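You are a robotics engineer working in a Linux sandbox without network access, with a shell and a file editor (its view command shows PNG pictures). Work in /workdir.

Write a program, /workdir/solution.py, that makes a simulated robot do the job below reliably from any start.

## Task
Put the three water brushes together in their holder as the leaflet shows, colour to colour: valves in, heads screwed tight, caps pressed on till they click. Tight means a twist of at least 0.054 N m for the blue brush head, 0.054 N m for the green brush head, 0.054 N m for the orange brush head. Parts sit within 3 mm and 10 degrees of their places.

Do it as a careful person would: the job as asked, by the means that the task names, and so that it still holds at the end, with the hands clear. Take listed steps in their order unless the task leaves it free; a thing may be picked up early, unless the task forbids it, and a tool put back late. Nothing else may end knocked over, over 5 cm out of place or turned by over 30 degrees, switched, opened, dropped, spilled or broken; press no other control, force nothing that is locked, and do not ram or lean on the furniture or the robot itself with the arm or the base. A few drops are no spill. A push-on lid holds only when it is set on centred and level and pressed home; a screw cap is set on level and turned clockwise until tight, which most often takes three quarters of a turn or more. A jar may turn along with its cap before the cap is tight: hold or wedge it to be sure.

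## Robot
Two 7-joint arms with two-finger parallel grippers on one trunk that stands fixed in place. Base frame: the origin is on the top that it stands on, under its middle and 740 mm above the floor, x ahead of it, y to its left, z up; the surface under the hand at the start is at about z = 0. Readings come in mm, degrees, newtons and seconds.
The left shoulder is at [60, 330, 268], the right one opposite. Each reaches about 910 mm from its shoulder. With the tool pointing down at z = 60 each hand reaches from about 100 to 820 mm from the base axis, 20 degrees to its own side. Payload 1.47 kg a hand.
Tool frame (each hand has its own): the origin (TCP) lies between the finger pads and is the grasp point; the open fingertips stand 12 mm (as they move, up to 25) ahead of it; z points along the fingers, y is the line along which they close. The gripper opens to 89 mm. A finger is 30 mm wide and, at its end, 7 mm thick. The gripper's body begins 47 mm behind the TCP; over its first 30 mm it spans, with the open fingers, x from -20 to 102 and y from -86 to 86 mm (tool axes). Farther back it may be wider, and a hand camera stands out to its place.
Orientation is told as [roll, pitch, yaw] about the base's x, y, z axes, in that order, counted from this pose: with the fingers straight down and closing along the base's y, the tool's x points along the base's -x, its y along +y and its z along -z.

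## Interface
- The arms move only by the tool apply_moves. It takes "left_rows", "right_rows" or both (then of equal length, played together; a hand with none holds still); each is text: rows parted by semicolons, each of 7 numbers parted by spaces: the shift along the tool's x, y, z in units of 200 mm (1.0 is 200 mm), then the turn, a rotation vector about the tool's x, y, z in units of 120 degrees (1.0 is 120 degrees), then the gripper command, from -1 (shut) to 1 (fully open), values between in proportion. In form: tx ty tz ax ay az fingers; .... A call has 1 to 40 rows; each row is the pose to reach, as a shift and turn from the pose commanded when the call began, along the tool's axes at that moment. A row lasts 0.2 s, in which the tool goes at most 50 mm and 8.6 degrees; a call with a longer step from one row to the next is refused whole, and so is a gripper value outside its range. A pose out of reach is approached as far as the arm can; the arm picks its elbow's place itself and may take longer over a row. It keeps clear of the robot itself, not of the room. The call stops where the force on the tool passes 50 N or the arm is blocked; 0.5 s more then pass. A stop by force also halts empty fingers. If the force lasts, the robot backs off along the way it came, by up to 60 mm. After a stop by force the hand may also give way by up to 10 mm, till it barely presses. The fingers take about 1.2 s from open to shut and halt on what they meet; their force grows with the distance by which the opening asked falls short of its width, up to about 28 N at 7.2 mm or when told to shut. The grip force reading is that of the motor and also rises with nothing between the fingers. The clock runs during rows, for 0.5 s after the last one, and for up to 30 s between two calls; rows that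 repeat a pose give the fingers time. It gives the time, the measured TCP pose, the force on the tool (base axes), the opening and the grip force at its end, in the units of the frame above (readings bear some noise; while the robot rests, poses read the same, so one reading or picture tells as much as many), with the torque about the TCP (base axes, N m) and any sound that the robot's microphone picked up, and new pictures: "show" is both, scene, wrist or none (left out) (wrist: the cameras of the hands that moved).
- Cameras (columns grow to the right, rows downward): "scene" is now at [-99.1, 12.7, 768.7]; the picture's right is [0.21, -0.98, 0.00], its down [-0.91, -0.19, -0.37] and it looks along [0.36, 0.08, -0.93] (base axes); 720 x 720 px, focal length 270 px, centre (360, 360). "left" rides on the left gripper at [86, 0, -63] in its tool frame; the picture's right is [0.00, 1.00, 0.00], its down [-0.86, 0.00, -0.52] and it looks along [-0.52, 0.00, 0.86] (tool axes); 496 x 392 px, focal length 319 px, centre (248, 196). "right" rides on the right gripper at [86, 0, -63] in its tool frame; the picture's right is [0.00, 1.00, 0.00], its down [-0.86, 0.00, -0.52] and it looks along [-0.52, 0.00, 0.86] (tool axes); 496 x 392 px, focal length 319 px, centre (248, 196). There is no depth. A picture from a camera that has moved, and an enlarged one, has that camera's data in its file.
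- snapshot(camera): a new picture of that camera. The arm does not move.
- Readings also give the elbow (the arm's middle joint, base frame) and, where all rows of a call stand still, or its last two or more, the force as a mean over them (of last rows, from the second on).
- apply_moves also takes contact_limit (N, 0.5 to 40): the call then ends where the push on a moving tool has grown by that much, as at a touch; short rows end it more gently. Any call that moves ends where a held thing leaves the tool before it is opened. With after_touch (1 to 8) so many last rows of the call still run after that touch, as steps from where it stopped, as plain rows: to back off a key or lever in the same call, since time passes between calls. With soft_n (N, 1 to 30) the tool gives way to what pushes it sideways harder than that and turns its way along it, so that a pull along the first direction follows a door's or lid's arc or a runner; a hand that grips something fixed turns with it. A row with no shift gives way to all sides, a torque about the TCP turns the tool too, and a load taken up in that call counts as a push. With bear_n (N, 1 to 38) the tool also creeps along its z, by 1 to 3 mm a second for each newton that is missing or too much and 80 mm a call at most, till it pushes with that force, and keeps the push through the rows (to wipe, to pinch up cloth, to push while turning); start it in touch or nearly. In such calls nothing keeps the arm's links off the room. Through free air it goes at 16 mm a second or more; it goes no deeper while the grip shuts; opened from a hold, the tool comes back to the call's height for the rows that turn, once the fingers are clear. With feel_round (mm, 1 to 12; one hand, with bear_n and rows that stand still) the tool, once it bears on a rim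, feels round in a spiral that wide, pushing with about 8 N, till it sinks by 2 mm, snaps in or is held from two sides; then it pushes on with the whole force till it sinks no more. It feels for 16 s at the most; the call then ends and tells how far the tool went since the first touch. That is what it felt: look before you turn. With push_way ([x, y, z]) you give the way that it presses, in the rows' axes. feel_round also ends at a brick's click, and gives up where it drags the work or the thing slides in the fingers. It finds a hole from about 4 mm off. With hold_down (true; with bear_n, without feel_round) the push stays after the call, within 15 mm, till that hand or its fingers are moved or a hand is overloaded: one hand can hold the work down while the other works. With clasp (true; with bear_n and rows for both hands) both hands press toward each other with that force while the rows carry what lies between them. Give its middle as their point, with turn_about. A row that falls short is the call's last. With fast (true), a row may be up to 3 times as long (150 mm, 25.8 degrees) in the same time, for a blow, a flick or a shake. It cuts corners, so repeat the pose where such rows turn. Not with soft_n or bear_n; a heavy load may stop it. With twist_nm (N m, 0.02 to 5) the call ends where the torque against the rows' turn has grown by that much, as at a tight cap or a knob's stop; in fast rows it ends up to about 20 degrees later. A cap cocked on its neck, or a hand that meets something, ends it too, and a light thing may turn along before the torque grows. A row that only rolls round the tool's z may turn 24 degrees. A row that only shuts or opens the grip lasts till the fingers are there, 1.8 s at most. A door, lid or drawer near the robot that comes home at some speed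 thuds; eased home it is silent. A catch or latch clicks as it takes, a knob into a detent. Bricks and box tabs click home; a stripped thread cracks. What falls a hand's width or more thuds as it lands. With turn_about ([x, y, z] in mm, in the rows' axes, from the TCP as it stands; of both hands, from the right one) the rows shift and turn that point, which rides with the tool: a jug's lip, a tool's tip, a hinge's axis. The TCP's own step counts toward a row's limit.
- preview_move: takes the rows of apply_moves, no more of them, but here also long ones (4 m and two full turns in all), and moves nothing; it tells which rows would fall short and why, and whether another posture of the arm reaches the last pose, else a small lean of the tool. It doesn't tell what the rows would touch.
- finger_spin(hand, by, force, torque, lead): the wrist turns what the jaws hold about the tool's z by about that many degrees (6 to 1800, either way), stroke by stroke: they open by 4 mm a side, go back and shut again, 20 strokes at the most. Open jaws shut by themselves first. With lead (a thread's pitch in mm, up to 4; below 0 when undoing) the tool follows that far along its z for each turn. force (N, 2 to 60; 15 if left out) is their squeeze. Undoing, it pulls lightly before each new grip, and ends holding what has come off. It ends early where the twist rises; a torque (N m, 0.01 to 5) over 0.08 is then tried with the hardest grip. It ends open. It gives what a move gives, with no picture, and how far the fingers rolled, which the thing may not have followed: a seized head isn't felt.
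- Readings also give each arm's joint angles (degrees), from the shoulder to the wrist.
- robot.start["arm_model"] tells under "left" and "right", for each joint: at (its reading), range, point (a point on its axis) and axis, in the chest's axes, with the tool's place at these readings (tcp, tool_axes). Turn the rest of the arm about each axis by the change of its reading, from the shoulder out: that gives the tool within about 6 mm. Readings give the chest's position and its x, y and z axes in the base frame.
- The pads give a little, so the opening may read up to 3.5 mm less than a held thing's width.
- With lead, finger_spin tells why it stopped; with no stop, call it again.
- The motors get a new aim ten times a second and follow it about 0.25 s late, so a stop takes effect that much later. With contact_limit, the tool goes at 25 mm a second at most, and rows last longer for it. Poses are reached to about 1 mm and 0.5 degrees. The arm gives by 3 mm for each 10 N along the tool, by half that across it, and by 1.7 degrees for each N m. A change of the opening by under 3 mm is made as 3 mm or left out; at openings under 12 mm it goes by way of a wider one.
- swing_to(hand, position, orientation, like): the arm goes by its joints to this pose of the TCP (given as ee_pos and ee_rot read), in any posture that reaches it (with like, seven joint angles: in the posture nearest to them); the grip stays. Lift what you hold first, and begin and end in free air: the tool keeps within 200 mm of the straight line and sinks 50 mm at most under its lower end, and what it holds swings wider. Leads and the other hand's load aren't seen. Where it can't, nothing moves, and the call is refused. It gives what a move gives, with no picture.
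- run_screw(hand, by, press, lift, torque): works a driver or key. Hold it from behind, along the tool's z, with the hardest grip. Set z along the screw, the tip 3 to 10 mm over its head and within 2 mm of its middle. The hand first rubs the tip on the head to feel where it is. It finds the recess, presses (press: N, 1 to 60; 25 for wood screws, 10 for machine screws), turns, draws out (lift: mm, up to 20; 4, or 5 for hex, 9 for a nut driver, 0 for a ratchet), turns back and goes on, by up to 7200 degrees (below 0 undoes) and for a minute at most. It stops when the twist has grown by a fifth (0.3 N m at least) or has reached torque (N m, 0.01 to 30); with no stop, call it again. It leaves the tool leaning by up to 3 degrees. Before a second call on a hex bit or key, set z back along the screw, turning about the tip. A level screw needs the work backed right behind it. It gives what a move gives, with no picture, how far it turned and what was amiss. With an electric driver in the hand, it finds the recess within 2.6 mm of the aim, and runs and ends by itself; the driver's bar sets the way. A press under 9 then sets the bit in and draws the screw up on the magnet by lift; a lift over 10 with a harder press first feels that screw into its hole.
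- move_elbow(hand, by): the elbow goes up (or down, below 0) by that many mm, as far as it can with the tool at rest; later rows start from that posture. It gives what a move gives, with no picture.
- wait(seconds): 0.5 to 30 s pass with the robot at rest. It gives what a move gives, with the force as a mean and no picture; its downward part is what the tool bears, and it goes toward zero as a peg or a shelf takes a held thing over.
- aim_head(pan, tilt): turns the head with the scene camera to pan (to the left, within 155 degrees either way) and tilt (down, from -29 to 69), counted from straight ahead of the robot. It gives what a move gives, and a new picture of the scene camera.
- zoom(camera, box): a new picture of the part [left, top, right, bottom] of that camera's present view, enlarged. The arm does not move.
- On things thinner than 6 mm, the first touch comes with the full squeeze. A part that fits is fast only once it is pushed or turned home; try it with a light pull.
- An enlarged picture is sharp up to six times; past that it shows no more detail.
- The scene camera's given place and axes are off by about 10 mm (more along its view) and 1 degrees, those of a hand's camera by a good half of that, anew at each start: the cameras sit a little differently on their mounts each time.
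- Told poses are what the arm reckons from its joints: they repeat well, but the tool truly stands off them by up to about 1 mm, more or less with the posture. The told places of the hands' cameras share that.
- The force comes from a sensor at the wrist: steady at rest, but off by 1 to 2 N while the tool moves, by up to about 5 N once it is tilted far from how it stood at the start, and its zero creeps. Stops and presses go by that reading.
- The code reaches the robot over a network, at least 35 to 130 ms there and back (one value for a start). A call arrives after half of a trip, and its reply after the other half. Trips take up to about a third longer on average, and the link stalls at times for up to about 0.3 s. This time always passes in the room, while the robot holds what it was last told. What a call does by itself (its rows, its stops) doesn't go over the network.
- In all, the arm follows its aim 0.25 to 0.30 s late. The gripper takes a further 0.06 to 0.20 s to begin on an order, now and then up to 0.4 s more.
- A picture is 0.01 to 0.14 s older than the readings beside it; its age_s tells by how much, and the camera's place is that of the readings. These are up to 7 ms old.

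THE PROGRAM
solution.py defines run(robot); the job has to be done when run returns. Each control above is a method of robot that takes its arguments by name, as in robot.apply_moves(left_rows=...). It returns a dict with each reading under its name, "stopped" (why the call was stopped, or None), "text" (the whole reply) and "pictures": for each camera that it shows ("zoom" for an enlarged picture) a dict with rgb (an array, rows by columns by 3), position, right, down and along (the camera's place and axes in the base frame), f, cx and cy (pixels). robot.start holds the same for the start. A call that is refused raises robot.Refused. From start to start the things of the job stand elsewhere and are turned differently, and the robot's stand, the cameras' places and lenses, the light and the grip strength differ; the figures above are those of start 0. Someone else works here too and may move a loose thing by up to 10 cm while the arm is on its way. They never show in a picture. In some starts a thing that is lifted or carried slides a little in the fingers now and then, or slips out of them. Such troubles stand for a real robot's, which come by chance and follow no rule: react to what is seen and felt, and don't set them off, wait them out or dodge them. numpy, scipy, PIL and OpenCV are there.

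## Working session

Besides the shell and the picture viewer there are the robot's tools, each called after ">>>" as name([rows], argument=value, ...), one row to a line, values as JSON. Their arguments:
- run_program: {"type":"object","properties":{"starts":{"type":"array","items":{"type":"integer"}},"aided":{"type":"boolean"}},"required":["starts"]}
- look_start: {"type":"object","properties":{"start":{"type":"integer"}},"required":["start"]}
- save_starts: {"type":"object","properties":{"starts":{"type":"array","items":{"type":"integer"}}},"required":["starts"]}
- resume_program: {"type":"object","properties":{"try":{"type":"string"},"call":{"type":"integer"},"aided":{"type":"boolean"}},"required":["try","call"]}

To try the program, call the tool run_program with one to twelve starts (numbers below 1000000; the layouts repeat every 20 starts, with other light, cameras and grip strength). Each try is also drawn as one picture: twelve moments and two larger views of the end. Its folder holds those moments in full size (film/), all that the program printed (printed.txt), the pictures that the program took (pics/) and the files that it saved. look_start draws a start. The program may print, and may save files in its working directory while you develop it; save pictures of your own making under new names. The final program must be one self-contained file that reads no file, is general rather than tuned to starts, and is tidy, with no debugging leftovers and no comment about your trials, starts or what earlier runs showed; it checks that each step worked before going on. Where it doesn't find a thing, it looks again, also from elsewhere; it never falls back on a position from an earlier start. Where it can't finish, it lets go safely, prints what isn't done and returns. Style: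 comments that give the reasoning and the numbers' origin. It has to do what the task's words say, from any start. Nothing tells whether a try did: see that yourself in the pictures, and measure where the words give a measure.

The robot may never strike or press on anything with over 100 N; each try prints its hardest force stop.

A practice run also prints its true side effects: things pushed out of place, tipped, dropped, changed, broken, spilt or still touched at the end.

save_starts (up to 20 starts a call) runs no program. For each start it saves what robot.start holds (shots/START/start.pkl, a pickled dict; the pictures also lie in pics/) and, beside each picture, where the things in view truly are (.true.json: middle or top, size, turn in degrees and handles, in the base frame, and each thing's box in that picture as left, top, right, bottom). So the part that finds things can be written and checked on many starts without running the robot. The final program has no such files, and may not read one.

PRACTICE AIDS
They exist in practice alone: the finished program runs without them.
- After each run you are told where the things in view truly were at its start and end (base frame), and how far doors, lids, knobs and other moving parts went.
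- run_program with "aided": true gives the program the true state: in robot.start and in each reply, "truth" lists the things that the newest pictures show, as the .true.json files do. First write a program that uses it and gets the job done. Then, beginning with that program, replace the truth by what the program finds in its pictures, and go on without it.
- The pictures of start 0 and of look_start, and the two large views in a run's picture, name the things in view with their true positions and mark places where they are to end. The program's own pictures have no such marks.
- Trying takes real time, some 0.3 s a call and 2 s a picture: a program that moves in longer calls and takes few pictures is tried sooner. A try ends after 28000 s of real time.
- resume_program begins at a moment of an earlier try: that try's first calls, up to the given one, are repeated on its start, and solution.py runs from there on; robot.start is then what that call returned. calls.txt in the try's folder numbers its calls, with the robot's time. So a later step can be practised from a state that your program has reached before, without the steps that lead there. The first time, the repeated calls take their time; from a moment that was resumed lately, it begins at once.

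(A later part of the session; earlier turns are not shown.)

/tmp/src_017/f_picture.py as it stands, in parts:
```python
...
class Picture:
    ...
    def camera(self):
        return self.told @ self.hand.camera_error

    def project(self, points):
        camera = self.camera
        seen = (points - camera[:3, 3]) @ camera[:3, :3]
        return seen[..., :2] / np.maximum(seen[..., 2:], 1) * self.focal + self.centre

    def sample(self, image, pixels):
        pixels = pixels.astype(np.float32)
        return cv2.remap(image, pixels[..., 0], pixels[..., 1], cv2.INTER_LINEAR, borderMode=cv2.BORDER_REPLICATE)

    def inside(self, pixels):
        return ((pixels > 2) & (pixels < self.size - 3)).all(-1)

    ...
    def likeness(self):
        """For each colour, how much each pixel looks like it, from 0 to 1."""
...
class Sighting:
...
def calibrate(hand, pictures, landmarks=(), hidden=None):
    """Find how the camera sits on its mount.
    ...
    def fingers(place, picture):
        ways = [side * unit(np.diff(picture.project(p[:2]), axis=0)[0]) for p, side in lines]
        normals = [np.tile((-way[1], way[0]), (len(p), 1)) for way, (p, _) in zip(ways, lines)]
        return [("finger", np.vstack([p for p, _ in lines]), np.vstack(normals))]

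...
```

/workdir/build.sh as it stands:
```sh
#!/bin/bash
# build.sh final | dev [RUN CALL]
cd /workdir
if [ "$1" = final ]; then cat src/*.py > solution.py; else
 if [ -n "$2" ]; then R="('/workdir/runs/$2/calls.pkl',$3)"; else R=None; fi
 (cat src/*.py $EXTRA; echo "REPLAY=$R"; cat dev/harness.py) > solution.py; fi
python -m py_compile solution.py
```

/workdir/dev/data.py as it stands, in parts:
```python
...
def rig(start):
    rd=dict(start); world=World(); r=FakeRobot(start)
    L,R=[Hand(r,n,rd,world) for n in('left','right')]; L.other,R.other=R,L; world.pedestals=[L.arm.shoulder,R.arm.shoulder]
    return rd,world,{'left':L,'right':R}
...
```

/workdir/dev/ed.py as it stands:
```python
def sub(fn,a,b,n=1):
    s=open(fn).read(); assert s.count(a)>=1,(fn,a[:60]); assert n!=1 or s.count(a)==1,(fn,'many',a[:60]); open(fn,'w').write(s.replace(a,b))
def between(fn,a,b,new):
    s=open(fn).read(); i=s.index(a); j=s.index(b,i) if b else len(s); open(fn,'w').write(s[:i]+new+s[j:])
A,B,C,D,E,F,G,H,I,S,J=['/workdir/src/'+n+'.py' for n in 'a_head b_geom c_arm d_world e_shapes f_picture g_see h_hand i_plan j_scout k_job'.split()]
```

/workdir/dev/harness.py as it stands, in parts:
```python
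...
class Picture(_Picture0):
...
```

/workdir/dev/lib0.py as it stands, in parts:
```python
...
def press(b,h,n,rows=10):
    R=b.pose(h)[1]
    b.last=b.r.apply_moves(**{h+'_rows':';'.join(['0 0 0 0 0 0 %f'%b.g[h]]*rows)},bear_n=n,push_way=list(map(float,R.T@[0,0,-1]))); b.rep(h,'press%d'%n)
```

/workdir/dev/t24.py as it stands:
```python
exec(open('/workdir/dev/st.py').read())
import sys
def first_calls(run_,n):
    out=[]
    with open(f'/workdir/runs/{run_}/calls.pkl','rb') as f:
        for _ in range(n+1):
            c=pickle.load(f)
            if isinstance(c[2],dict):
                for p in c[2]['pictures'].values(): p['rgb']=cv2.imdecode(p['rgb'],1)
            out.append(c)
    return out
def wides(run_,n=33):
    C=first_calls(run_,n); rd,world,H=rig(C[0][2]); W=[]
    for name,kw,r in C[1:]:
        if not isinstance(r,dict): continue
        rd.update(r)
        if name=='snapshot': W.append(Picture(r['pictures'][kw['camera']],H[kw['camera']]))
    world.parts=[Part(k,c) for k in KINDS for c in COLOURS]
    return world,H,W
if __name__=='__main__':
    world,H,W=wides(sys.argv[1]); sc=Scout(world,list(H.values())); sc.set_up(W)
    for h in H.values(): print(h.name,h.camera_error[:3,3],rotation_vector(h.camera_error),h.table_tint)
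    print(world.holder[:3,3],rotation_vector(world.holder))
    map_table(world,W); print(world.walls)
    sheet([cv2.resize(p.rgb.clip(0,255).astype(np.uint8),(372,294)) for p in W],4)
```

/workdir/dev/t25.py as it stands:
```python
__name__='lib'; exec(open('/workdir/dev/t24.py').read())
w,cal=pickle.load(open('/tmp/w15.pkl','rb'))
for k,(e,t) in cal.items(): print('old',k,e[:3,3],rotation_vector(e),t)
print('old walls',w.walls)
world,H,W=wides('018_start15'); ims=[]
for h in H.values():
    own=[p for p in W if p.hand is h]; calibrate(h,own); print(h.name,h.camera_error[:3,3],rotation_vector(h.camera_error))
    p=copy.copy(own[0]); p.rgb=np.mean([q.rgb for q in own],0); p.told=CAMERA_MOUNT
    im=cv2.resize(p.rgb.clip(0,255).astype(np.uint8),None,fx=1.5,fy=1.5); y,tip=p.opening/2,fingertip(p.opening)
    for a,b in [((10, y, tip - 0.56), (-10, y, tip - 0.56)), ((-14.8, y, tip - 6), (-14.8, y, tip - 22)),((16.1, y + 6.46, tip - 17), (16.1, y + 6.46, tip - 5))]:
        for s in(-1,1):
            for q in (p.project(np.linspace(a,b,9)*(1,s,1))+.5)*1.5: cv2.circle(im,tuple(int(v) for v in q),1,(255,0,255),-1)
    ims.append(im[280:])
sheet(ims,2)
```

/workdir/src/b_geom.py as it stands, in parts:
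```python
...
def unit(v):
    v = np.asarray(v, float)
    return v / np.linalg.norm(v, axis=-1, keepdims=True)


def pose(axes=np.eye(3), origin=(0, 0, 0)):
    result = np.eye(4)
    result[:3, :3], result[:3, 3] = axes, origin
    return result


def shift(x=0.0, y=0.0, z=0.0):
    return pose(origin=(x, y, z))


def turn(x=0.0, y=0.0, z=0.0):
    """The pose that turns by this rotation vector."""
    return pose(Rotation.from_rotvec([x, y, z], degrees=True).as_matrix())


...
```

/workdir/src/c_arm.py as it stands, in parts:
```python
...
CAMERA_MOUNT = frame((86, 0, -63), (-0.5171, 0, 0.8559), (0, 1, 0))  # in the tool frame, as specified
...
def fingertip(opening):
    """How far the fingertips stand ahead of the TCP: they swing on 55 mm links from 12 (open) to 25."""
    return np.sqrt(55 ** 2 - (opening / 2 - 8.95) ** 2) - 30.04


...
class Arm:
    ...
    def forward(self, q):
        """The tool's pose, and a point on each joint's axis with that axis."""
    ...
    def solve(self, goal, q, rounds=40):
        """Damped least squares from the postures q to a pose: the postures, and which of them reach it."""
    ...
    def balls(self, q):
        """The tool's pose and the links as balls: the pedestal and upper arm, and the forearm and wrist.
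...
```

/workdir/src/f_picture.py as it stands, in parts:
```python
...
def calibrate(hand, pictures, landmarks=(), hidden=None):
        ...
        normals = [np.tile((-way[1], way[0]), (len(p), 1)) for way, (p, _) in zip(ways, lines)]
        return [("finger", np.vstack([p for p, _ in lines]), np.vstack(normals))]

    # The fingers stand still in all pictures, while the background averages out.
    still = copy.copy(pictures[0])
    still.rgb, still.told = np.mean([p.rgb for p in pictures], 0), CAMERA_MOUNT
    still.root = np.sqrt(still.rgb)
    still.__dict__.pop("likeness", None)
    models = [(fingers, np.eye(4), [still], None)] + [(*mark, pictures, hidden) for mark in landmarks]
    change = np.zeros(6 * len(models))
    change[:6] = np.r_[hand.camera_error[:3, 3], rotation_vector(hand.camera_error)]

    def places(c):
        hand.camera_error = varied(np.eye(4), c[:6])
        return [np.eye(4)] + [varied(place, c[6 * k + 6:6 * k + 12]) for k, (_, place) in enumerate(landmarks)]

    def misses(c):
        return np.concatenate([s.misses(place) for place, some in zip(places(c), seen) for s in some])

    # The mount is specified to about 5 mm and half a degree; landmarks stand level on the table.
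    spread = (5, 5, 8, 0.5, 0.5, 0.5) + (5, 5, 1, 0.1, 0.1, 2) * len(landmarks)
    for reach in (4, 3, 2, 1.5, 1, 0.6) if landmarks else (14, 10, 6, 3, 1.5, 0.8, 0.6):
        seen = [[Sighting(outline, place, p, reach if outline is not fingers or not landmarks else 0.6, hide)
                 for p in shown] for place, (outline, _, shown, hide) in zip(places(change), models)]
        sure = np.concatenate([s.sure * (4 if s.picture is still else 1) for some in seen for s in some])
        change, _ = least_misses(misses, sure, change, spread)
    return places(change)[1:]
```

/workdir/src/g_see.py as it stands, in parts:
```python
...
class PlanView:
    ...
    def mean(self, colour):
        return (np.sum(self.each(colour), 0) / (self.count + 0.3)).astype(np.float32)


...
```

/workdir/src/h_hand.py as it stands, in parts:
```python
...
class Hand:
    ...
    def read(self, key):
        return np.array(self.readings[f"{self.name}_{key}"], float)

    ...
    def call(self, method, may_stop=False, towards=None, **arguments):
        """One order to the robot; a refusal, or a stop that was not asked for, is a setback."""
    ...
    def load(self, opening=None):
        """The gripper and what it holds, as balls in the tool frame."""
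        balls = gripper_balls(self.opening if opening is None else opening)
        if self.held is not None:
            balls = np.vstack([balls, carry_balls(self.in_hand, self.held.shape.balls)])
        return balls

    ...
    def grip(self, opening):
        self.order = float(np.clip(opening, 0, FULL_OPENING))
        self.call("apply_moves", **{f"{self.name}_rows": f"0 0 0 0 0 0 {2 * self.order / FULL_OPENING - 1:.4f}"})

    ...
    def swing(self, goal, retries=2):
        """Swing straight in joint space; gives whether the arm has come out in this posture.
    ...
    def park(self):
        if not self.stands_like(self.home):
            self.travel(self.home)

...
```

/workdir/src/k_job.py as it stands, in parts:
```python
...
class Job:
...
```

View /workdir/pics/m.png

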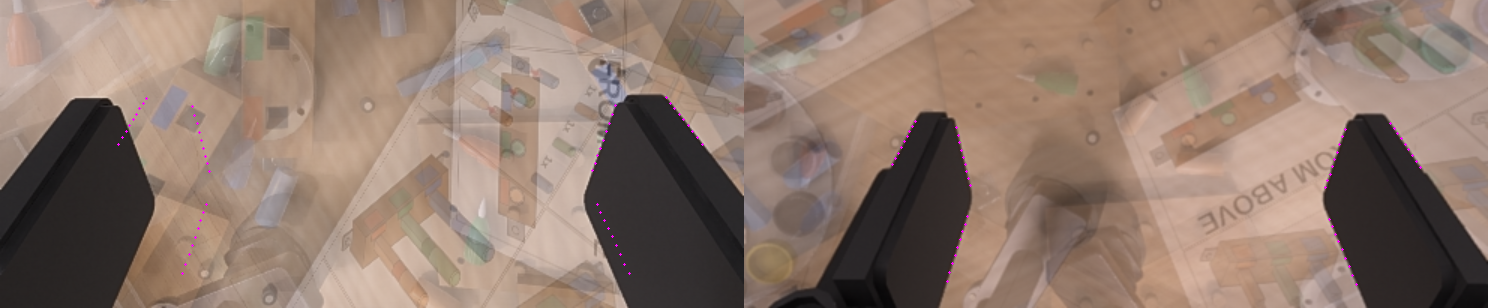

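```bash
cd /workdir; export OMP_NUM_THREADS=1; cat > /tmp/e4.py <<'EOF'
exec(open('/workdir/dev/ed.py').read())
sub(F,'''    models = [(fingers, np.eye(4), [still], None)]''','''    if not landmarks:  # a camera that sits far off would fit one finger only, so all its places are tried coarsely
        _, points, normals = fingers(None, still)[0]
        offsets = (np.indices((17, 17, 33)).reshape(3, -1).T - (8, 8, 16)) * 2.0
        pixels = still.project(points - offsets[:, None] @ still.camera[:3, :3].T)
        inner, outer = (still.sample(still.likeness["finger"], pixels + k * normals) for k in (-4, 4))
        hand.camera_error = hand.camera_error @ shift(*offsets[(inner - outer).sum(1).argmax()])
    models = [(fingers, np.eye(4), [still], None)]''')
sub(F,"else (14, 10, 6, 3, 1.5, 0.8, 0.6):","else (5, 3, 1.5, 0.8, 0.6):")
EOF
python /tmp/e4.py; python dev/t25.py; ls shots | tr '\n' ' '
```

```text
old left [ 0.87  6.52 16.42] [-1.08 -0.04  0.4 ] [ 0.17 -0.16]
old right [-7.31  0.57 -6.46] [ 0.03 -0.33 -0.25] [ 0.21 -0.18]
old walls [738. 538.]
left [ 0.5   7.43 16.04] [-0.44  0.14  0.36]
right [-6.66  0.59 -6.53] [ 0.05 -0.59 -0.13]
0 1 10 11 12 13 14 15 16 17 18 19 2 3 4 5 6 7 8 9 
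```

>>> save_starts(starts=[100,101,102,103,104,105,106,107,108,109,110,111,112,113,114,115,116,117,118,119])

```text
shots/100: start.pkl, pics/000_scene.true.json, pics/000_right.true.json, pics/000_left.true.json
shots/101: start.pkl, pics/000_scene.true.json, pics/000_right.true.json, pics/000_left.true.json
shots/102: start.pkl, pics/000_scene.true.json, pics/000_right.true.json, pics/000_left.true.json
shots/103: start.pkl, pics/000_scene.true.json, pics/000_right.true.json, pics/000_left.true.json
shots/104: start.pkl, pics/000_scene.true.json, pics/000_right.true.json, pics/000_left.true.json
shots/105: start.pkl, pics/000_scene.true.json, pics/000_right.true.json, pics/000_left.true.json
shots/106: start.pkl, pics/000_scene.true.json, pics/000_right.true.json, pics/000_left.true.json
shots/107: start.pkl, pics/000_scene.true.json, pics/000_right.true.json, pics/000_left.true.json
shots/108: start.pkl, pics/000_scene.true.json, pics/000_right.true.json, pics/000_left.true.json
shots/109: start.pkl, pics/000_scene.true.json, pics/000_right.true.json, pics/000_left.true.json
shots/110: start.pkl, pics/000_scene.true.json, pics/000_right.true.json, pics/000_left.true.json
shots/111: start.pkl, pics/000_scene.true.json, pics/000_right.true.json, pics/000_left.true.json
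shots/112: start.pkl, pics/000_scene.true.json, pics/000_right.true.json, pics/000_left.true.json
shots/113: start.pkl, pics/000_scene.true.json, pics/000_right.true.json, pics/000_left.true.json
shots/114: start.pkl, pics/000_scene.true.json, pics/000_right.true.json, pics/000_left.true.json
shots/115: start.pkl, pics/000_scene.true.json, pics/000_right.true.json, pics/000_left.true.json
shots/116: start.pkl, pics/000_scene.true.json, pics/000_right.true.json, pics/000_left.true.json
shots/117: start.pkl, pics/000_scene.true.json, pics/000_right.true.json, pics/000_left.true.json
shots/118: start.pkl, pics/000_scene.true.json, pics/000_right.true.json, pics/000_left.true.json
shots/119: start.pkl, pics/000_scene.true.json, pics/000_right.true.json, pics/000_left.true.json
```

```bash
cd /workdir; export OMP_NUM_THREADS=1; cat > dev/t26.py <<'EOF'
exec(open('/workdir/dev/data.py').read())
rows=[];ims=[]
for n in list(range(20))+list(range(100,120)):
    st=pickle.load(open(f'/workdir/shots/{n}/start.pkl','rb')); rd,world,H=rig(st)
    for k,h in H.items():
        p=Picture(st['pictures'][k],h); calibrate(h,[p]); p.told=CAMERA_MOUNT; y,tip=p.opening/2,fingertip(p.opening)
        P=[np.linspace(a,b,9)*(1,s,1) for a,b in [((10, y, tip - 0.56), (-10, y, tip - 0.56)), ((-14.8, y, tip - 6), (-14.8, y, tip - 22)),((16.1, y + 6.46, tip - 17), (16.1, y + 6.46, tip - 5))] for s in (-1,1)]
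        c=[]
        for j,pts in enumerate(P):
            px=p.project(pts); w=(-1,1)[j%2]*unit(px[1]-px[0]); nrm=np.array([-w[1],w[0]]); ok=p.inside(px)
            if ok.sum()>2: c.append(float((p.sample(p.rgb,(px+2*nrm)[None])-p.sample(p.rgb,(px-2*nrm)[None])).mean(-1)[0][ok].mean()))
        rows.append((min(c),n,k,h.camera_error[:3,3].round(1),round(p.focal),round(float(np.median(p.rgb)))))
E=np.array([r[3] for r in rows]); print('sd',E.std(0),'max',np.abs(E).max(0),'f',min(r[4] for r in rows),max(r[4] for r in rows),'brightness',min(r[5] for r in rows),max(r[5] for r in rows))
for r in sorted(rows,key=lambda r:r[0])[:6]: print(r)
EOF
python dev/t26.py; dev/s.sh '018_start1[02]'; grep -n 'blocked' runs/018_start12/log.txt | head -2 | cut -c1-100; awk '/twist=0.02 tight=False/ && !d {d=1; print prev4; print prev3; print prev2; print prev1} {prev4=prev3; prev3=prev2; prev2=prev1; prev1=$0}' runs/018_start12/log.txt | cut -c1-330
```

```text
sd [3.11 3.65 6.27] max [ 7.4  8.5 16.1] f 319 319 brightness 92 172
(1.4487124681472778, 107, 'right', array([ 5.5, -1.2,  0.8]), 319, 132)
(1.8645108938217163, 108, 'right', array([ 1.7, -3.2, -3.5]), 319, 127)
(7.843062400817871, 109, 'left', array([ 1.5,  0.1, -1.6]), 319, 155)
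(22.49631118774414, 8, 'right', array([ 1.2,  4.3, -6.4]), 319, 144)
(24.135848999023438, 6, 'right', array([7.1, 6. , 7.1]), 319, 139)
(31.34454345703125, 18, 'right', array([6. , 0.3, 9. ]), 319, 140)
== 018_start10
[98 nudge orange head] [118 nudge orange head] [250 aside orange head] [277 aside blue head] [289 NOWAY l[108, 22]close_picture] +ob +gb +bb [415 REFUSED it found no way there; nothin] [417 REFUSED it found no way there; nothin] [419 !the robot refused swing_to: it found no way there; nothing moved] +vo [467 !the valve green is not where it was] +vg [534 !the valve blue is not where it was] [579 !the fingers did not shut on the valve blue as they should] [610 !the valve blue is not where it was] +oh +gh [848 NOWAY r[188, 31]set_in] [864 NOWAY r[30, 188]from_above] +oc [957 !the green cap has not clicked] [980 !the green cap has not clicked] [1074 Not done: valve blue, blue head, green cap, blue cap] [1074 cpu 383 MB 375]
   repeated: {'nudge orange head': 6, 'REFUSED it found no way there; nothin': 3, '!the valve blue is not where it was': 5, '!the green cap has not clicked': 6}
== 018_start12
[116 aside green head] +ob [183 !the green barrel cannot be set in as it is held] [183 aside green barrel] [210 REFUSED it found no way there; nothin] +gb +bb +vo +vg +vb +oh +gh [584 forearm leant] [585 forearm leant] [586 hardest press of base, trunk or arm so far: 79 N] [587 hardest press of base, trunk or arm so far: 79 N] [597 hardest press of base, trunk or arm so far: 139 N] [598 hardest press of base, trunk or arm so far: 139 N] [606 !stopped in row 3 (left hand): the arm was blocked (forearm on something outside); the com] [619 hardest press of base, trunk or arm so far: 234 N] [620 hardest press of base, trunk or arm so far: 234 N] [620 !stopped in row 3 (left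 hand): the arm was blocked (forearm on something outside); the com] [634 hardest press of base, trunk or arm so far: 294 N] [635 hardest press of base, trunk or arm so far: 294 N] [648 !stopped in row 2 (left hand): the arm was blocked (forearm on something outside); the com] [649 hardest press of base, trunk or arm so far: 393 N] [650 hardest press of base, trunk or arm so far: 393 N] +bh +oc +gc +bc [847 All threees are put together.] [847 cpu 233 MB 375]
   repeated: {'forearm leant': 20, 'hardest press of base, trunk or arm so f': 163, '!stopped in row 3 (left hand): the arm w': 3}
694:  #584 t1089 finger l [315.8, 249.3, 126.9] [-0.3, 0.1, -30.7] F [-0.1, -0.4, 0.0] Tz -0.02 w 20
702:  #590 t1107 finger l [316.3, 249.1, 126.4] [-0.6, 0.2, -31.6] F [-0.3, -0.3, -0.4] Tz -0.01 w 2
  #585 t1090 apply_ l [315.8, 249.3, 126.8] [-0.3, 0.1, -30.7] F [0.1, 0.0, -0.2] Tz -0.02 w 34.4 q [56, -41, -41, 163, -31, 55, -169]   ['the left forearm leant on something, up to 25 N', 'hardest press of base, trunk or arm so far: 79 N', 'stops so far: 1']
  #586 t1093 apply_ l [315.7, 249.5, 126.8] [0.1, 0.4, 49.1] F [0.1, 0.0, -0.4] Tz -0.01 w 34.4 q [40, -35, -24, 164, -18, 51, -100]   ['hardest press of base, trunk or arm so far: 79 N', 'stops so far: 1']
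  #587 t1094 apply_ l [315.7, 249.5, 126.8] [0.1, 0.4, 49.2] F [0.0, -0.3, -0.2] Tz -0.01 w 20.4 q [40, -35, -24, 164, -18, 51, -100]   ['hardest press of base, trunk or arm so far: 79 N', 'stops so far: 1']
  #588 t1101 apply_ l [315.9, 248.9, 126.7] [-0.3, 0.3, -10.8] F [-0.2, -0.3, -0.1] Tz 0.01 w 20.4 q [51, -39, -36, 163, -27, 54, -152] {'twist_nm': 0.12}  ['hardest press of base, trunk or arm so far: 79 N', 'stops so far: 1']
```

```bash
cd /workdir; cat > dev/c.sh <<'EOF'
#!/bin/bash
# c.sh RUN A B [WIDTH]: calls A..B, compact, with notes
awk -v a=$2 -v b=$3 '/^  #/{n=substr($1,2)+0} n>=a && n<=b' /workdir/runs/$1/log.txt | sed -E "s/'hardest press[^']*'(, )?//; s/'stops so far[^']*'//; s/\{'like[^}]*\}//; s/, /,/g; s/ t[0-9]+ / /; s/^  //; s/\[\]//; s/ of the//; s/the commanded pose.*//; s/stopped in //; s/ +/ /g" | cut -c1-${4:-190}
EOF
chmod +x dev/c.sh; dev/c.sh 018_start12 576 606 260; grep -n '#584' runs/018_start12/log.txt | cut -c200-900; python - <<'EOF'
import pickle
st=pickle.load(open('/workdir/shots/12/start.pkl','rb')); print(st['arm_model']['left']['range'])
EOF
```

```text
#576 swing_ l [315.3,247.9,202.9] [-0.2,-0.1,179.9] F [0.2,-0.3,-0.2] Tz 0.01 w 33.5 q [17,-40,1,156,0,65,17] 
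#577 apply_ l [315.0,248.2,182.7] [-0.1,-0.1,-179.9] F [0.1,-0.3,-0.2] Tz 0.0 w 33.5 q [17,-39,1,158,1,61,17] 
#578 apply_ l [315.1,222.9,182.7] [-0.1,0.0,-179.9] F [-0.3,-0.2,-0.1] Tz -0.01 w 33.5 q [19,-37,4,157,3,60,21] 
#579 zoom left
#580 apply_ l [314.9,272.9,182.6] [-0.1,-0.1,-179.9] F [-0.1,-0.4,-0.2] Tz -0.01 w 33.5 q [14,-41,-2,159,-1,62,14] 
#581 zoom left
#582 apply_ l [315.2,247.4,182.8] [-0.2,0.0,-179.9] F [0.0,-0.1,-0.2] Tz -0.01 w 33.5 q [17,-39,1,158,1,61,17] 
* seated blue head height=4.49 support=0.61 off=[-0.07,-0.44] tilt=0.62
#583 apply_ l [315.3,247.8,127.5] [-0.1,-0.1,-179.9] F [0.0,-0.4,0.1] Tz 0.0 w 33.5 q [16,-33,2,164,1,49,17] {'contact_limit': 6} 
#584 finger l [315.8,249.3,126.9] [-0.3,0.1,-30.7] F [-0.1,-0.4,0.0] Tz -0.02 w 20.4 q [56,-41,-41,163,-31,55,-169] {'by': 1440,'lead': 1.5,'torque': 0.12} the arm was blocked (forearm on something outside); 
* spun rolled=175.0 z=-0.78
#585 apply_ l [315.8,249.3,126.8] [-0.3,0.1,-30.7] F [0.1,0.0,-0.2] Tz -0.02 w 34.4 q [56,-41,-41,163,-31,55,-169] ['the left forearm leant on something,up to 25 N',]
#586 apply_ l [315.7,249.5,126.8] [0.1,0.4,49.1] F [0.1,0.0,-0.4] Tz -0.01 w 34.4 q [40,-35,-24,164,-18,51,-100] 
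#587 apply_ l [315.7,249.5,126.8] [0.1,0.4,49.2] F [0.0,-0.3,-0.2] Tz -0.01 w 20.4 q [40,-35,-24,164,-18,51,-100] 
#588 apply_ l [315.9,248.9,126.7] [-0.3,0.3,-10.8] F [-0.2,-0.3,-0.1] Tz 0.01 w 20.4 q [51,-39,-36,163,-27,54,-152] {'twist_nm': 0.12} 
* twist twist=0.02 tight=False
#589 apply_ l [315.8,248.9,126.6] [-0.3,0.3,-10.8] F [-0.1,0.1,-0.3] Tz -0.01 w 34.4 q [51,-39,-36,163,-27,54,-152] 
#590 finger l [316.3,249.1,126.4] [-0.6,0.2,-31.6] F [-0.3,-0.3,-0.4] Tz -0.01 w 20.4 q [55,-41,-40,163,-30,55,-171] {'by': 1440,'lead': 1.5,'torque': 0.12} the arm was blocked (forearm on something outside); 
* spun rolled=10.0 z=-1.28
#591 apply_ l [316.2,248.9,126.3] [-0.5,0.2,-31.3] F [0.0,-0.2,-0.1] Tz -0.01 w 34.4 q [55,-41,-40,163,-30,55,-170] 
#592 apply_ l [316.0,249.0,126.4] [0.3,0.7,48.8] F [0.2,-0.1,-0.1] Tz -0.01 w 34.4 q [39,-35,-24,164,-16,51,-101] 
#593 apply_ l [316.0,249.0,126.3] [0.3,0.7,48.8] F [0.1,-0.2,-0.1] Tz -0.01 w 20.0 q [39,-35,-24,164,-16,51,-101] 
#594 apply_ l [316.3,247.9,126.2] [-0.1,0.5,-11.2] F [0.0,-0.4,-0.1] Tz -0.01 w 20.0 q [50,-38,-35,163,-26,53,-153] {'twist_nm': 0.12} 
* twist twist=0.0 tight=False
#595 apply_ l [316.3,247.9,126.1] [-0.1,0.5,-11.2] F [0.1,-0.1,-0.1] Tz -0.01 w 34.0 q [50,-38,-35,163,-26,53,-153] 
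#596 finger l [317.7,248.6,126.6] [-1.0,0.5,-31.7] F [0.2,0.3,0.1] Tz -0.01 w 20.0 q [56,-40,-41,162,-30,55,-171] {'by': 1440,'lead': 1.5,'torque': 0.12} the arm was blocked (forearm on something outside); 
* spun rolled=10.0 z=-1.08
#597 apply_ l [317.6,248.8,126.6] [-1.1,0.5,-31.1] F [0.0,-0.2,-0.1] Tz -0.01 w 34.0 q [56,-40,-41,162,-30,55,-170] 
#598 apply_ l [317.2,249.0,127.6] [0.3,1.0,49.2] F [-0.2,0.1,0.0] Tz -0.01 w 34.0 q [41,-35,-26,163,-17,51,-100] 
#599 apply_ l [317.0,249.1,127.3] [0.4,1.0,48.7] F [0.1,-0.2,-0.3] Tz 0.0 w 19.6 q [41,-35,-26,163,-17,51,-101] 
#600 apply_ l [317.6,248.8,127.1] [-0.7,1.0,-11.0] F [0.2,0.0,0.1] Tz -0.02 w 19.6 q [52,-38,-37,162,-27,54,-153] {'twist_nm': 0.12} 
* twist twist=0.02 tight=False
#601 apply_ l [317.7,248.8,127.1] [-0.7,1.0,-11.0] F [0.2,0.0,0.1] Tz -0.02 w 33.5 q [52,-38,-37,162,-27,54,-153] 
#602 finger l [318.0,249.2,126.9] [-1.3,0.5,-36.6] F [-0.3,-0.9,0.3] Tz -0.02 w 19.6 q [57,-41,-42,162,-31,56,-176] {'by': 1440,'lead': 1.5,'torque': 0.12} the arm was blocked (forearm on something outside); 
* spun rolled=10.0 z=-0.78
#603 apply_ l [318.1,249.4,126.8] [-1.3,0.5,-36.5] F [0.0,-0.2,-0.1] Tz -0.01 w 33.5 q [57,-41,-42,162,-31,56,-176] ['the left forearm leant on something,up to 50 N',]
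#604 apply_ l [318.2,252.5,125.3] [-0.8,1.1,-31.8] F [0.1,0.0,-0.1] Tz -0.01 w 33.5 q [54,-39,-40,162,-29,55,-172] row 3 (left hand): the arm was blocked (forearm on something outside); 
#605 apply_ l [318.3,252.4,125.4] [-0.9,1.0,-31.8] F [0.1,0.0,-0.1] Tz -0.01 w 33.5 q [54,-39,-40,162,-29,55,-172] 
#606 apply_ l [318.9,241.5,126.6] [-0.6,1.0,-35.9] F [0.2,0.0,-0.2] Tz 0.0 w 33.5 q [59,-39,-42,161,-30,55,-173] row 3 (left hand): the arm was blocked (forearm on something outside); 
Setback: row 3 (left hand): the arm was blocked (forearm on something outside); 
ed (forearm on something outside); the commanded pose is now the measured one ['the left forearm leant on something, up to 79 N', 'hardest press of base, trunk or arm so far: 79 N', 'stops so far: 1', 'fingers rolled: 175.0', 'strokes: 2']
[[-175.0, 175.0], [-116.0, 118.0], [-175.0, 175.0], [-3.0, 181.0], [-175.0, 175.0], [-95.0, 178.0], [-175.0, 175.0]]
```

```bash
cd /workdir; export OMP_NUM_THREADS=1; for d in runs/017_start[345] runs/018_start{0,5,6,10,12}; do grep -B1 ' finger ' $d/log.txt | grep '#' | sed -E "s/.*(apply_|finger) ([lr]) .*\] (\[[^]]*\]) F.* q (\[[^]]*\]).*rolled: ([0-9.]*)', 'strokes: ([0-9]*).*/-> \3 \4 rolled \5 strokes \6/; s/.*apply_ ([lr]) (\[[^]]*\]) (\[[^]]*\]) F.* q (\[[^]]*\]).*/\1 \2 \3 \4/" | paste - - | sed 's/, /,/g' | head -3; done; cat > dev/t27.py <<'EOF'
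exec(open('/workdir/dev/data.py').read())
st=pickle.load(open('/workdir/shots/12/start.pkl','rb')); rd,world,H=rig(st); a=H['left'].arm
q=np.radians([[16,-33,2,164,1,49,17.]]); T=a.forward(q)[0][0]
for k in range(1,16):
    q,_=a.solve(T@turn(z=10*k),q,4)
    if k%3==0: print(10*k,np.degrees(q[0]).round(),a.forward(q)[1][0,3].round())
q=np.radians([[56,-41,-41,163,-31,55,-169.]]); _,u,l=a.balls(q); print((u[0,:,1]+u[0,:,3]).max(),(l[0,:,1]+l[0,:,3]).max())
EOF
python dev/t27.py
```

```text
r [365.8,81.5,128.4] [-0.1,-0.1,-135.1] [50,15,3,116,-1,50,9]	-> [0.6,-0.3,74.6] [52,15,1,116,1,49,158] rolled 1050.0 strokes 7
r [366.2,139.3,128.5] [0.1,-0.2,-135.0] [56,23,2,103,-1,54,12]	-> [0.5,0.2,44.6] [95,31,-45,102,26,57,175] rolled 1080.0 strokes 7
r [365.6,197.1,127.9] [0.1,0.0,-135.0] [57,32,4,89,-2,58,16]	-> [0.1,-0.4,65.0] [70,33,-13,90,8,58,170] rolled 1060.0 strokes 7
l [315.0,31.6,127.7] [0.0,0.0,135.0] [46,-6,3,142,0,44,4]	-> [0.9,0.4,-25.2] [38,-5,12,141,0,44,-156] rolled 1060.0 strokes 7
l [314.9,90.4,127.8] [0.1,0.1,135.1] [42,-14,1,150,1,44,-2]	-> [0.5,0.1,-25.2] [47,-14,-4,150,-2,44,-160] rolled 1060.0 strokes 7
r [315.2,146.9,126.7] [0.1,-0.1,-135.1] [60,20,2,109,-1,52,18]	-> [0.9,-0.5,54.5] [93,24,-35,109,18,52,175] rolled 1070.0 strokes 7
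r [364.8,139.2,128.1] [0.2,0.0,-135.0] [54,23,3,104,-2,53,13]	-> [1.1,0.1,44.6] [94,30,-43,103,26,57,175] rolled 1080.0 strokes 7
r [364.6,197.3,127.1] [-0.1,0.0,-135.1] [58,32,3,90,-2,58,16]	-> [0.3,-0.1,64.4] [70,34,-13,89,9,58,170] rolled 1060.0 strokes 7
r [264.2,32.4,128.1] [-0.1,0.1,-135.0] [56,-2,4,137,0,45,15]	-> [0.0,0.0,84.8] [33,-2,28,137,1,44,155] rolled 1040.0 strokes 7
r [365.2,81.6,127.5] [0.1,0.1,-135.0] [50,15,3,116,-1,49,9]	-> [1.0,0.1,74.1] [52,16,1,115,1,50,159] rolled 1050.0 strokes 7
r [363.8,139.7,127.2] [-0.1,0.0,-135.0] [54,23,3,104,-2,53,13]	-> [0.8,0.0,44.4] [95,31,-44,103,26,57,175] rolled 1080.0 strokes 7
r [364.6,198.2,127.1] [0.0,-0.1,-134.9] [58,32,3,89,-2,59,16]	-> [0.0,-1.0,64.1] [70,32,-13,91,8,57,171] rolled 1060.0 strokes 7
l [314.4,83.1,127.7] [0.2,-0.1,135.0] [42,-13,2,149,1,44,-2]	-> [-1.0,-0.4,-25.3] [48,-14,-4,150,0,43,-161] rolled 1060.0 strokes 7
r [315.1,139.8,127.6] [0.0,-0.1,-89.9] [55,19,7,110,-3,51,-26]	-> [0.1,-0.7,79.5] [62,18,-1,111,1,50,162] rolled 1090.0 strokes 7
r [313.7,197.1,127.1] [0.0,0.0,-135.2] [63,28,2,97,-1,56,20]	-> [0.7,-0.6,64.7] [72,28,-10,97,6,55,175] rolled 1060.0 strokes 7
l [364.5,82.8,128.1] [-0.1,0.0,135.1] [37,-6,2,142,0,44,-6]	-> [0.0,-0.4,-14.8] [32,-6,7,142,1,43,-156] rolled 1050.0 strokes 7
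r [364.8,140.5,127.6] [0.1,-0.1,-135.1] [54,23,4,103,-2,54,14]	-> [0.1,-0.1,75.0] [62,23,-6,104,3,53,160] rolled 1050.0 strokes 7
r [314.7,132.6,127.9] [-0.1,0.1,-135.0] [57,17,5,112,-2,50,17]	-> [0.0,-0.5,54.4] [96,21,-38,113,17,51,175] rolled 1070.0 strokes 7
r [313.9,189.3,128.7] [0.0,0.0,-135.0] [63,26,1,99,-1,55,19]	-> [0.7,-0.1,54.7] [93,31,-35,98,22,57,175] rolled 1070.0 strokes 7
l [315.3,247.8,127.5] [-0.1,-0.1,-179.9] [16,-33,2,164,1,49,17]	-> [-0.3,0.1,-30.7] [56,-41,-41,163,-31,55,-169] rolled 175.0 strokes 2
30 [ 22. -33.  -4. 164.  -3.  49. -10.] [-46. 376. 542.]
60 [ 28. -33. -10. 164.  -8.  49. -36.] [-41. 393. 541.]
90 [ 33. -34. -17. 164. -13.  50. -62.] [-35. 410. 539.]
120 [ 39. -35. -23. 164. -17.  51. -89.] [-28. 427. 535.]
150 [  45.  -37.  -29.  163.  -22.   52. -115.] [-20. 446. 530.]
547.2690893301816 579.382366882733
```

```bash
cd /workdir; cat > dev/x5.py <<'EOF'
def run(robot):
    job=Job(robot); L,R=job.hands; R.park()
    for j7,by in ((-100,100),(-100,250),(-100,700),(-30,250),(-30,700),(40,100),(40,700),(100,100),(100,700),(12,1080)):
        q=np.radians([30,0,0,100,0,80,j7]); R.swing(q); R.grip(8); y0=R.read('ee_rot')[2]; q0=np.degrees(R.q).round()
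        try: r=R.call('finger_spin',may_stop=True,hand='right',by=by,lead=1.5,torque=0.12)
        except Setback as e: print('*',j7,by,e); continue
        R.aim=R.tool
        print('* j7',j7,'by',by,'net',round((y0-R.read('ee_rot')[2])%360),q0,np.degrees(R.q).round(),r.get('fingers rolled'),r.get('strokes'),r['stopped'])
EOF
EXTRA=dev/x5.py ./build.sh dev
```

```text
(no output)
```

>>> run_program(starts=[12], aided=true)

```text
start 12: the program ran to its end; ended at 56 s after 32 calls; force stops 0; side effects: none; picture: runs/020_start12/film.png
truly, at the start (base frame, mm): blue brush barrel middle [309.0, 395.0, 8.0], turned -100.0 degrees; flow valve middle [381.0, 246.0, 9.0], turned 10.0 degrees; green brush barrel middle [319.0, 481.0, 8.0], turned -56.0 degrees; flow valve middle [315.0, -175.0, 9.0], turned 90.0 degrees; orange brush barrel middle [202.0, 353.0, 8.0], turned -89.0 degrees; flow valve middle [366.0, 189.0, 9.0], turned 45.0 degrees; blue brush head middle [133.0, -124.0, 8.0], turned -146.0 degrees; blue brush cap middle [419.0, -21.0, 10.0], turned -88.0 degrees; green brush head middle [296.0, 291.0, 9.0], turned 81.0 degrees; green brush cap middle [391.0, 101.0, 10.0], turned -28.0 degrees; orange brush head middle [445.0, 145.0, 8.0], turned -175.0 degrees; orange brush cap middle [101.0, -59.0, 10.0], turned 113.0 degrees; water brush leaflet middle [577.0, 232.0, 133.0], turned -90.0 degrees; peg board middle [227.0, -49.0, 11.0], turned -108.0 degrees; palette disc middle [335.0, -328.0, 18.0], turned -90.0 degrees
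truly, at the end (base frame, mm): blue brush barrel middle [309.0, 395.0, 8.0], turned -100.0 degrees; flow valve middle [381.0, 246.0, 9.0], turned 10.0 degrees; green brush barrel middle [319.0, 481.0, 8.0], turned -56.0 degrees; flow valve middle [315.0, -175.0, 9.0], turned 90.0 degrees; orange brush barrel middle [202.0, 353.0, 8.0], turned -89.0 degrees; flow valve middle [366.0, 189.0, 9.0], turned 45.0 degrees; blue brush head middle [133.0, -124.0, 8.0], turned -146.0 degrees; blue brush cap middle [419.0, -21.0, 10.0], turned -88.0 degrees; green brush head middle [296.0, 291.0, 9.0], turned 81.0 degrees; green brush cap middle [391.0, 101.0, 10.0], turned -28.0 degrees; orange brush head middle [445.0, 145.0, 8.0], turned -175.0 degrees; orange brush cap middle [101.0, -59.0, 10.0], turned 113.0 degrees; water brush leaflet middle [577.0, 232.0, 133.0], turned -90.0 degrees; peg board middle [227.0, -49.0, 11.0], turned -108.0 degrees; palette disc middle [335.0, -328.0, 18.0], turned -90.0 degrees
cpu 0 MB 101
```

```bash
cd /workdir; grep -v '^  #' runs/019_start12/log.txt | cut -c1-220
```

```text
grep: runs/019_start12/log.txt: No such file or directory
```

```bash
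cd /workdir; ls runs | tail -12 | tr '\n' ' '; grep -v '^  #' runs/020_start12/log.txt | cut -c1-220; grep finger runs/020_start12/log.txt | head -2 | cut -c1-600
```

```text
016_start5 017_start0 017_start3 017_start4 017_start5 018_start0 018_start10 018_start12 018_start15 018_start5 018_start6 020_start12 * j7 -100 by 100 net 0 [  26.   -0.    4.  100.   -0.   80. -100.] [  26.   -0.    4.  100.   -0.   80. -100.] 0.0 0 the jaws are shut, and hold nothing
* j7 -100 by 250 net 0 [  26.   -0.    4.  100.   -0.   80. -100.] [  26.   -0.    4.  100.   -0.   80. -100.] 0.0 0 the jaws are shut, and hold nothing
* j7 -100 by 700 net 0 [  26.   -0.    4.  100.   -0.   80. -100.] [  26.   -0.    4.  100.   -0.   80. -100.] 0.0 0 the jaws are shut, and hold nothing
* j7 -30 by 250 net 0 [ 25.   0.   5. 100.  -0.  80. -30.] [ 25.   0.   5. 100.  -0.  80. -30.] 0.0 0 the jaws are shut, and hold nothing
* j7 -30 by 700 net 0 [ 25.   0.   5. 100.  -0.  80. -30.] [ 25.   0.   5. 100.  -0.  80. -30.] 0.0 0 the jaws are shut, and hold nothing
* j7 40 by 100 net 0 [ 25.   0.   5. 100.  -0.  80.  40.] [ 25.   0.   5. 100.  -0.  80.  40.] 0.0 0 the jaws are shut, and hold nothing
* j7 40 by 700 net 0 [ 25.   0.   5. 100.  -0.  80.  40.] [ 25.   0.   5. 100.  -0.  80.  40.] 0.0 0 the jaws are shut, and hold nothing
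* j7 100 by 100 net 0 [ 24.   0.   6. 100.   0.  80. 100.] [ 24.   0.   6. 100.   0.  80. 100.] 0.0 0 the jaws are shut, and hold nothing
* j7 100 by 700 net 0 [ 24.   0.   6. 100.   0.  80. 100.] [ 24.   0.   6. 100.   0.  80. 100.] 0.0 0 the jaws are shut, and hold nothing
* j7 12 by 1080 net 0 [ 24.   0.   6. 100.  -0.  80.  12.] [ 24.   0.   6. 100.  -0.  80.  12.] 0.0 0 the jaws are shut, and hold nothing
cpu 0 MB 101
  #5 t12 finger r [474.9, -90.2, 331.6] [0.2, -0.1, -49.9] F [0.1, -0.1, 0.2] Tz 0.01 w 0.0 q [26, 0, 4, 100, 0, 80, -100] {'by': 100, 'lead': 1.5, 'torque': 0.12} the jaws are shut, and hold nothing ['fingers rolled: 0.0', 'strokes: 0']
  #8 t16 finger r [474.9, -90.2, 331.5] [0.2, -0.1, -49.9] F [0.0, 0.1, 0.0] Tz 0.01 w 0.0 q [26, 0, 4, 100, 0, 80, -100] {'by': 250, 'lead': 1.5, 'torque': 0.12} the jaws are shut, and hold nothing ['fingers rolled: 0.0', 'strokes: 0']
```

```bash
cd /workdir; export OMP_NUM_THREADS=1; dev/c.sh 018_start10 915 957 150 | grep -v 'swing_\|zoom' | cut -c1-130 | awk 'NR<22 || NR%3==0'; echo; dev/c.sh 018_start10 455 700 170 | grep -v '^#' | cut -c1-140 | head -30; python dev/cases.py 018_start10 'look valve of the (green|blue)'
```

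```text
#915 apply_ l [343.5,163.4,205.7] [-1.0,-75.2,-99.1] F [0.9,-1.0,-0.5] Tz -0.13 w 20.5 q [-15,-5,3,150,64,90,33] 
#917 apply_ l [368.6,158.9,205.8] [-0.9,-75.2,-99.3] F [0.4,-1.1,-0.2] Tz -0.06 w 20.5 q [-14,-1,4,145,65,90,34] 
* stack green cap by=left support=0.49 moved=[-0.0,-0.17,0.16] turned=[0.3,0.33,-0.88]
#918 apply_ l [368.2,159.4,190.7] [-1.1,-75.2,-99.1] F [0.7,-0.4,-0.2] Tz -0.1 w 20.5 q [-14,2,4,145,65,88,32] {'contact_limit': 5
#921 apply_ r [502.3,52.4,254.0] [-12.3,-41.9,161.0] F [-0.1,0.1,0.8] Tz -0.02 w 88.9 q [24,37,2,67,37,97,47] 
* stack green cap by=left support=0.81 moved=[0.17,-0.04,0.15] turned=[-0.0,-0.02,-0.03]
* stack green cap by=right support=0.77 moved=[1.05,-0.09,0.55] turned=[-0.25,0.13,-0.87]
* in hand green cap n=2 support=0.68 moved=[0.53,0.16,1.29] turned=[0.26,1.66,-0.02]
#924 apply_ l [368.4,157.7,178.6] [0.9,-73.7,-101.0] F [0.8,-0.3,-0.4] Tz -0.1 w 20.5 q [-13,2,4,145,65,86,30] 
* stack green cap by=left support=0.8 moved=[0.06,-0.05,0.05] turned=[-0.01,-0.02,-0.05]
* stack green cap by=right support=0.74 moved=[1.38,-0.29,0.9] turned=[-0.26,0.07,-0.86]
* in hand green cap n=2 support=0.67 moved=[0.4,0.2,-0.22] turned=[0.2,-0.29,-0.02]
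#927 apply_ l [368.4,156.6,174.1] [0.9,-73.7,-101.0] F [1.1,-0.7,-0.6] Tz -0.16 w 20.5 q [-13,3,4,145,66,86,30] 
#928 apply_ l [368.4,156.8,150.8] [0.9,-73.7,-101.0] F [0.4,-0.6,1.2] Tz -0.05 w 20.5 q [-13,7,4,145,66,84,26] {'contact_limit': 4
* peck green cap offset=[0.0,0.0] height=1.65 heard=
#929 apply_ l [368.4,156.8,150.7] [0.9,-73.7,-101.0] F [0.4,-0.7,0.2] Tz -0.06 w 30.2 q [-13,7,4,145,66,84,26] 
#930 apply_ l [377.6,209.4,166.3] [1.0,-73.7,-101.0] F [0.2,-0.7,-0.6] Tz -0.04 w 30.2 q [-17,8,0,141,58,90,27] 
#932 apply_ r [501.9,53.1,272.7] [-12.1,-41.9,160.9] F [0.1,-0.1,0.5] Tz -0.03 w 88.9 q [24,37,2,64,37,99,49] 
#933 apply_ r [501.9,53.2,272.6] [-12.2,-41.9,160.9] F [0.1,-0.2,0.5] Tz -0.04 w 0.0 q [24,37,2,64,37,99,49] 
#936 apply_ r [382.8,122.1,233.5] [0.2,0.0,-135.1] F [0.0,-0.5,0.0] Tz -0.03 w 0.0 q [55,16,0,95,0,68,10] 
#938 apply_ r [347.0,157.9,233.9] [0.2,0.0,-135.0] F [-0.5,-0.3,0.1] Tz -0.03 w 0.0 q [58,18,2,92,-1,69,15] 
#941 apply_ r [365.1,139.1,187.0] [0.2,0.1,-135.1] F [-0.1,-0.2,0.1] Tz -0.03 w 0.0 q [56,19,1,99,-1,62,12] 
#944 apply_ r [365.7,140.4,180.6] [0.2,0.1,-135.1] F [-0.3,-0.3,3.7] Tz -0.03 w 0.0 q [56,20,1,100,-1,61,13] 
#947 apply_ r [365.8,140.9,180.7] [0.1,0.3,-135.1] F [-0.6,-0.5,9.5] Tz -0.04 w 0.0 q [56,20,1,100,-1,60,13] 
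#950 apply_ r [365.6,141.9,180.5] [0.1,0.5,-135.0] F [-0.5,-0.9,13.5] Tz -0.04 w 0.0 q [56,20,2,100,-1,60,13] 
#953 apply_ r [366.4,142.2,180.4] [0.0,0.7,-135.0] F [-1.1,-1.0,18.4] Tz -0.04 w 0.0 q [56,20,2,100,-1,60,13] 
#956 apply_ r [366.4,143.4,180.4] [0.0,0.8,-135.0] F [-2.0,-1.8,22.5] Tz -0.04 w 0.0 q [56,20,2,100,-1,60,13] 
Setback: the green cap has not clicked

* seated valve orange brush height=-0.24 support=0.8 off=[0.23,0.01] tilt=0.1
Done: valve orange brush
* look valve green brush support=[0.0] moved=[0.0,0.0,0.0] turned=[0.0,0.0,-0.0]
Setback: the valve green brush is not where it was
* look valve green brush support=[0.74] moved=[-0.11,-0.62,-0.51] turned=[1.75,0.33,0.0]
* stack valve green brush by=right support=0.8 moved=[-0.22,0.25,-0.51] turned=[0.1,-0.09,-3.88]
* stack valve green brush by=right support=0.7 moved=[-0.34,-0.27,-0.02] turned=[-0.01,0.02,-0.17]
* stack valve green brush by=left support=0.66 moved=[0.87,0.49,-2.94] turned=[-0.03,-0.45,-0.17]
* in hand valve green brush n=2 support=0.62 moved=[-0.8,-0.06,-0.28] turned=[-0.02,3.14,0.0]
* stack valve green brush by=right support=0.59 moved=[-0.03,0.02,-0.2] turned=[-0.0,0.01,-0.13]
* stack valve green brush by=left support=0.65 moved=[0.47,-1.07,-1.96] turned=[0.19,0.28,1.79]
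* in hand valve green brush n=2 support=0.66 moved=[-0.16,-0.02,0.04] turned=[-0.04,1.7,0.0]
* peck valve green brush offset=[0.0,0.0] height=1.37 heard=
* seated valve green brush height=-0.49 support=0.91 off=[0.06,-0.04] tilt=0.32
Done: valve green brush
* look valve blue brush support=[0.0] moved=[0.0,0.0,0.0] turned=[0.0,0.0,-0.0]
Setback: the valve blue brush is not where it was
* look valve blue brush support=[1.0] moved=[-0.01,0.05,0.01] turned=[-0.0,-0.03,0.0]
Setback: the fingers did not shut on the valve blue brush as they should
* look valve blue brush support=[0.24] moved=[-1.76,1.35,-1.76] turned=[-1.78,0.41,0.0]
Setback: the valve blue brush is not where it was
* look valve blue brush support=[0.21] moved=[-1.01,-1.6,-2.2] turned=[-0.7,-1.28,-0.0]
Setback: the valve blue brush is not where it was
* look valve blue brush support=[0.24] moved=[1.51,1.95,-2.0] turned=[-0.31,0.95,-0.0]
Setback: the valve blue brush is not where it was
20
```

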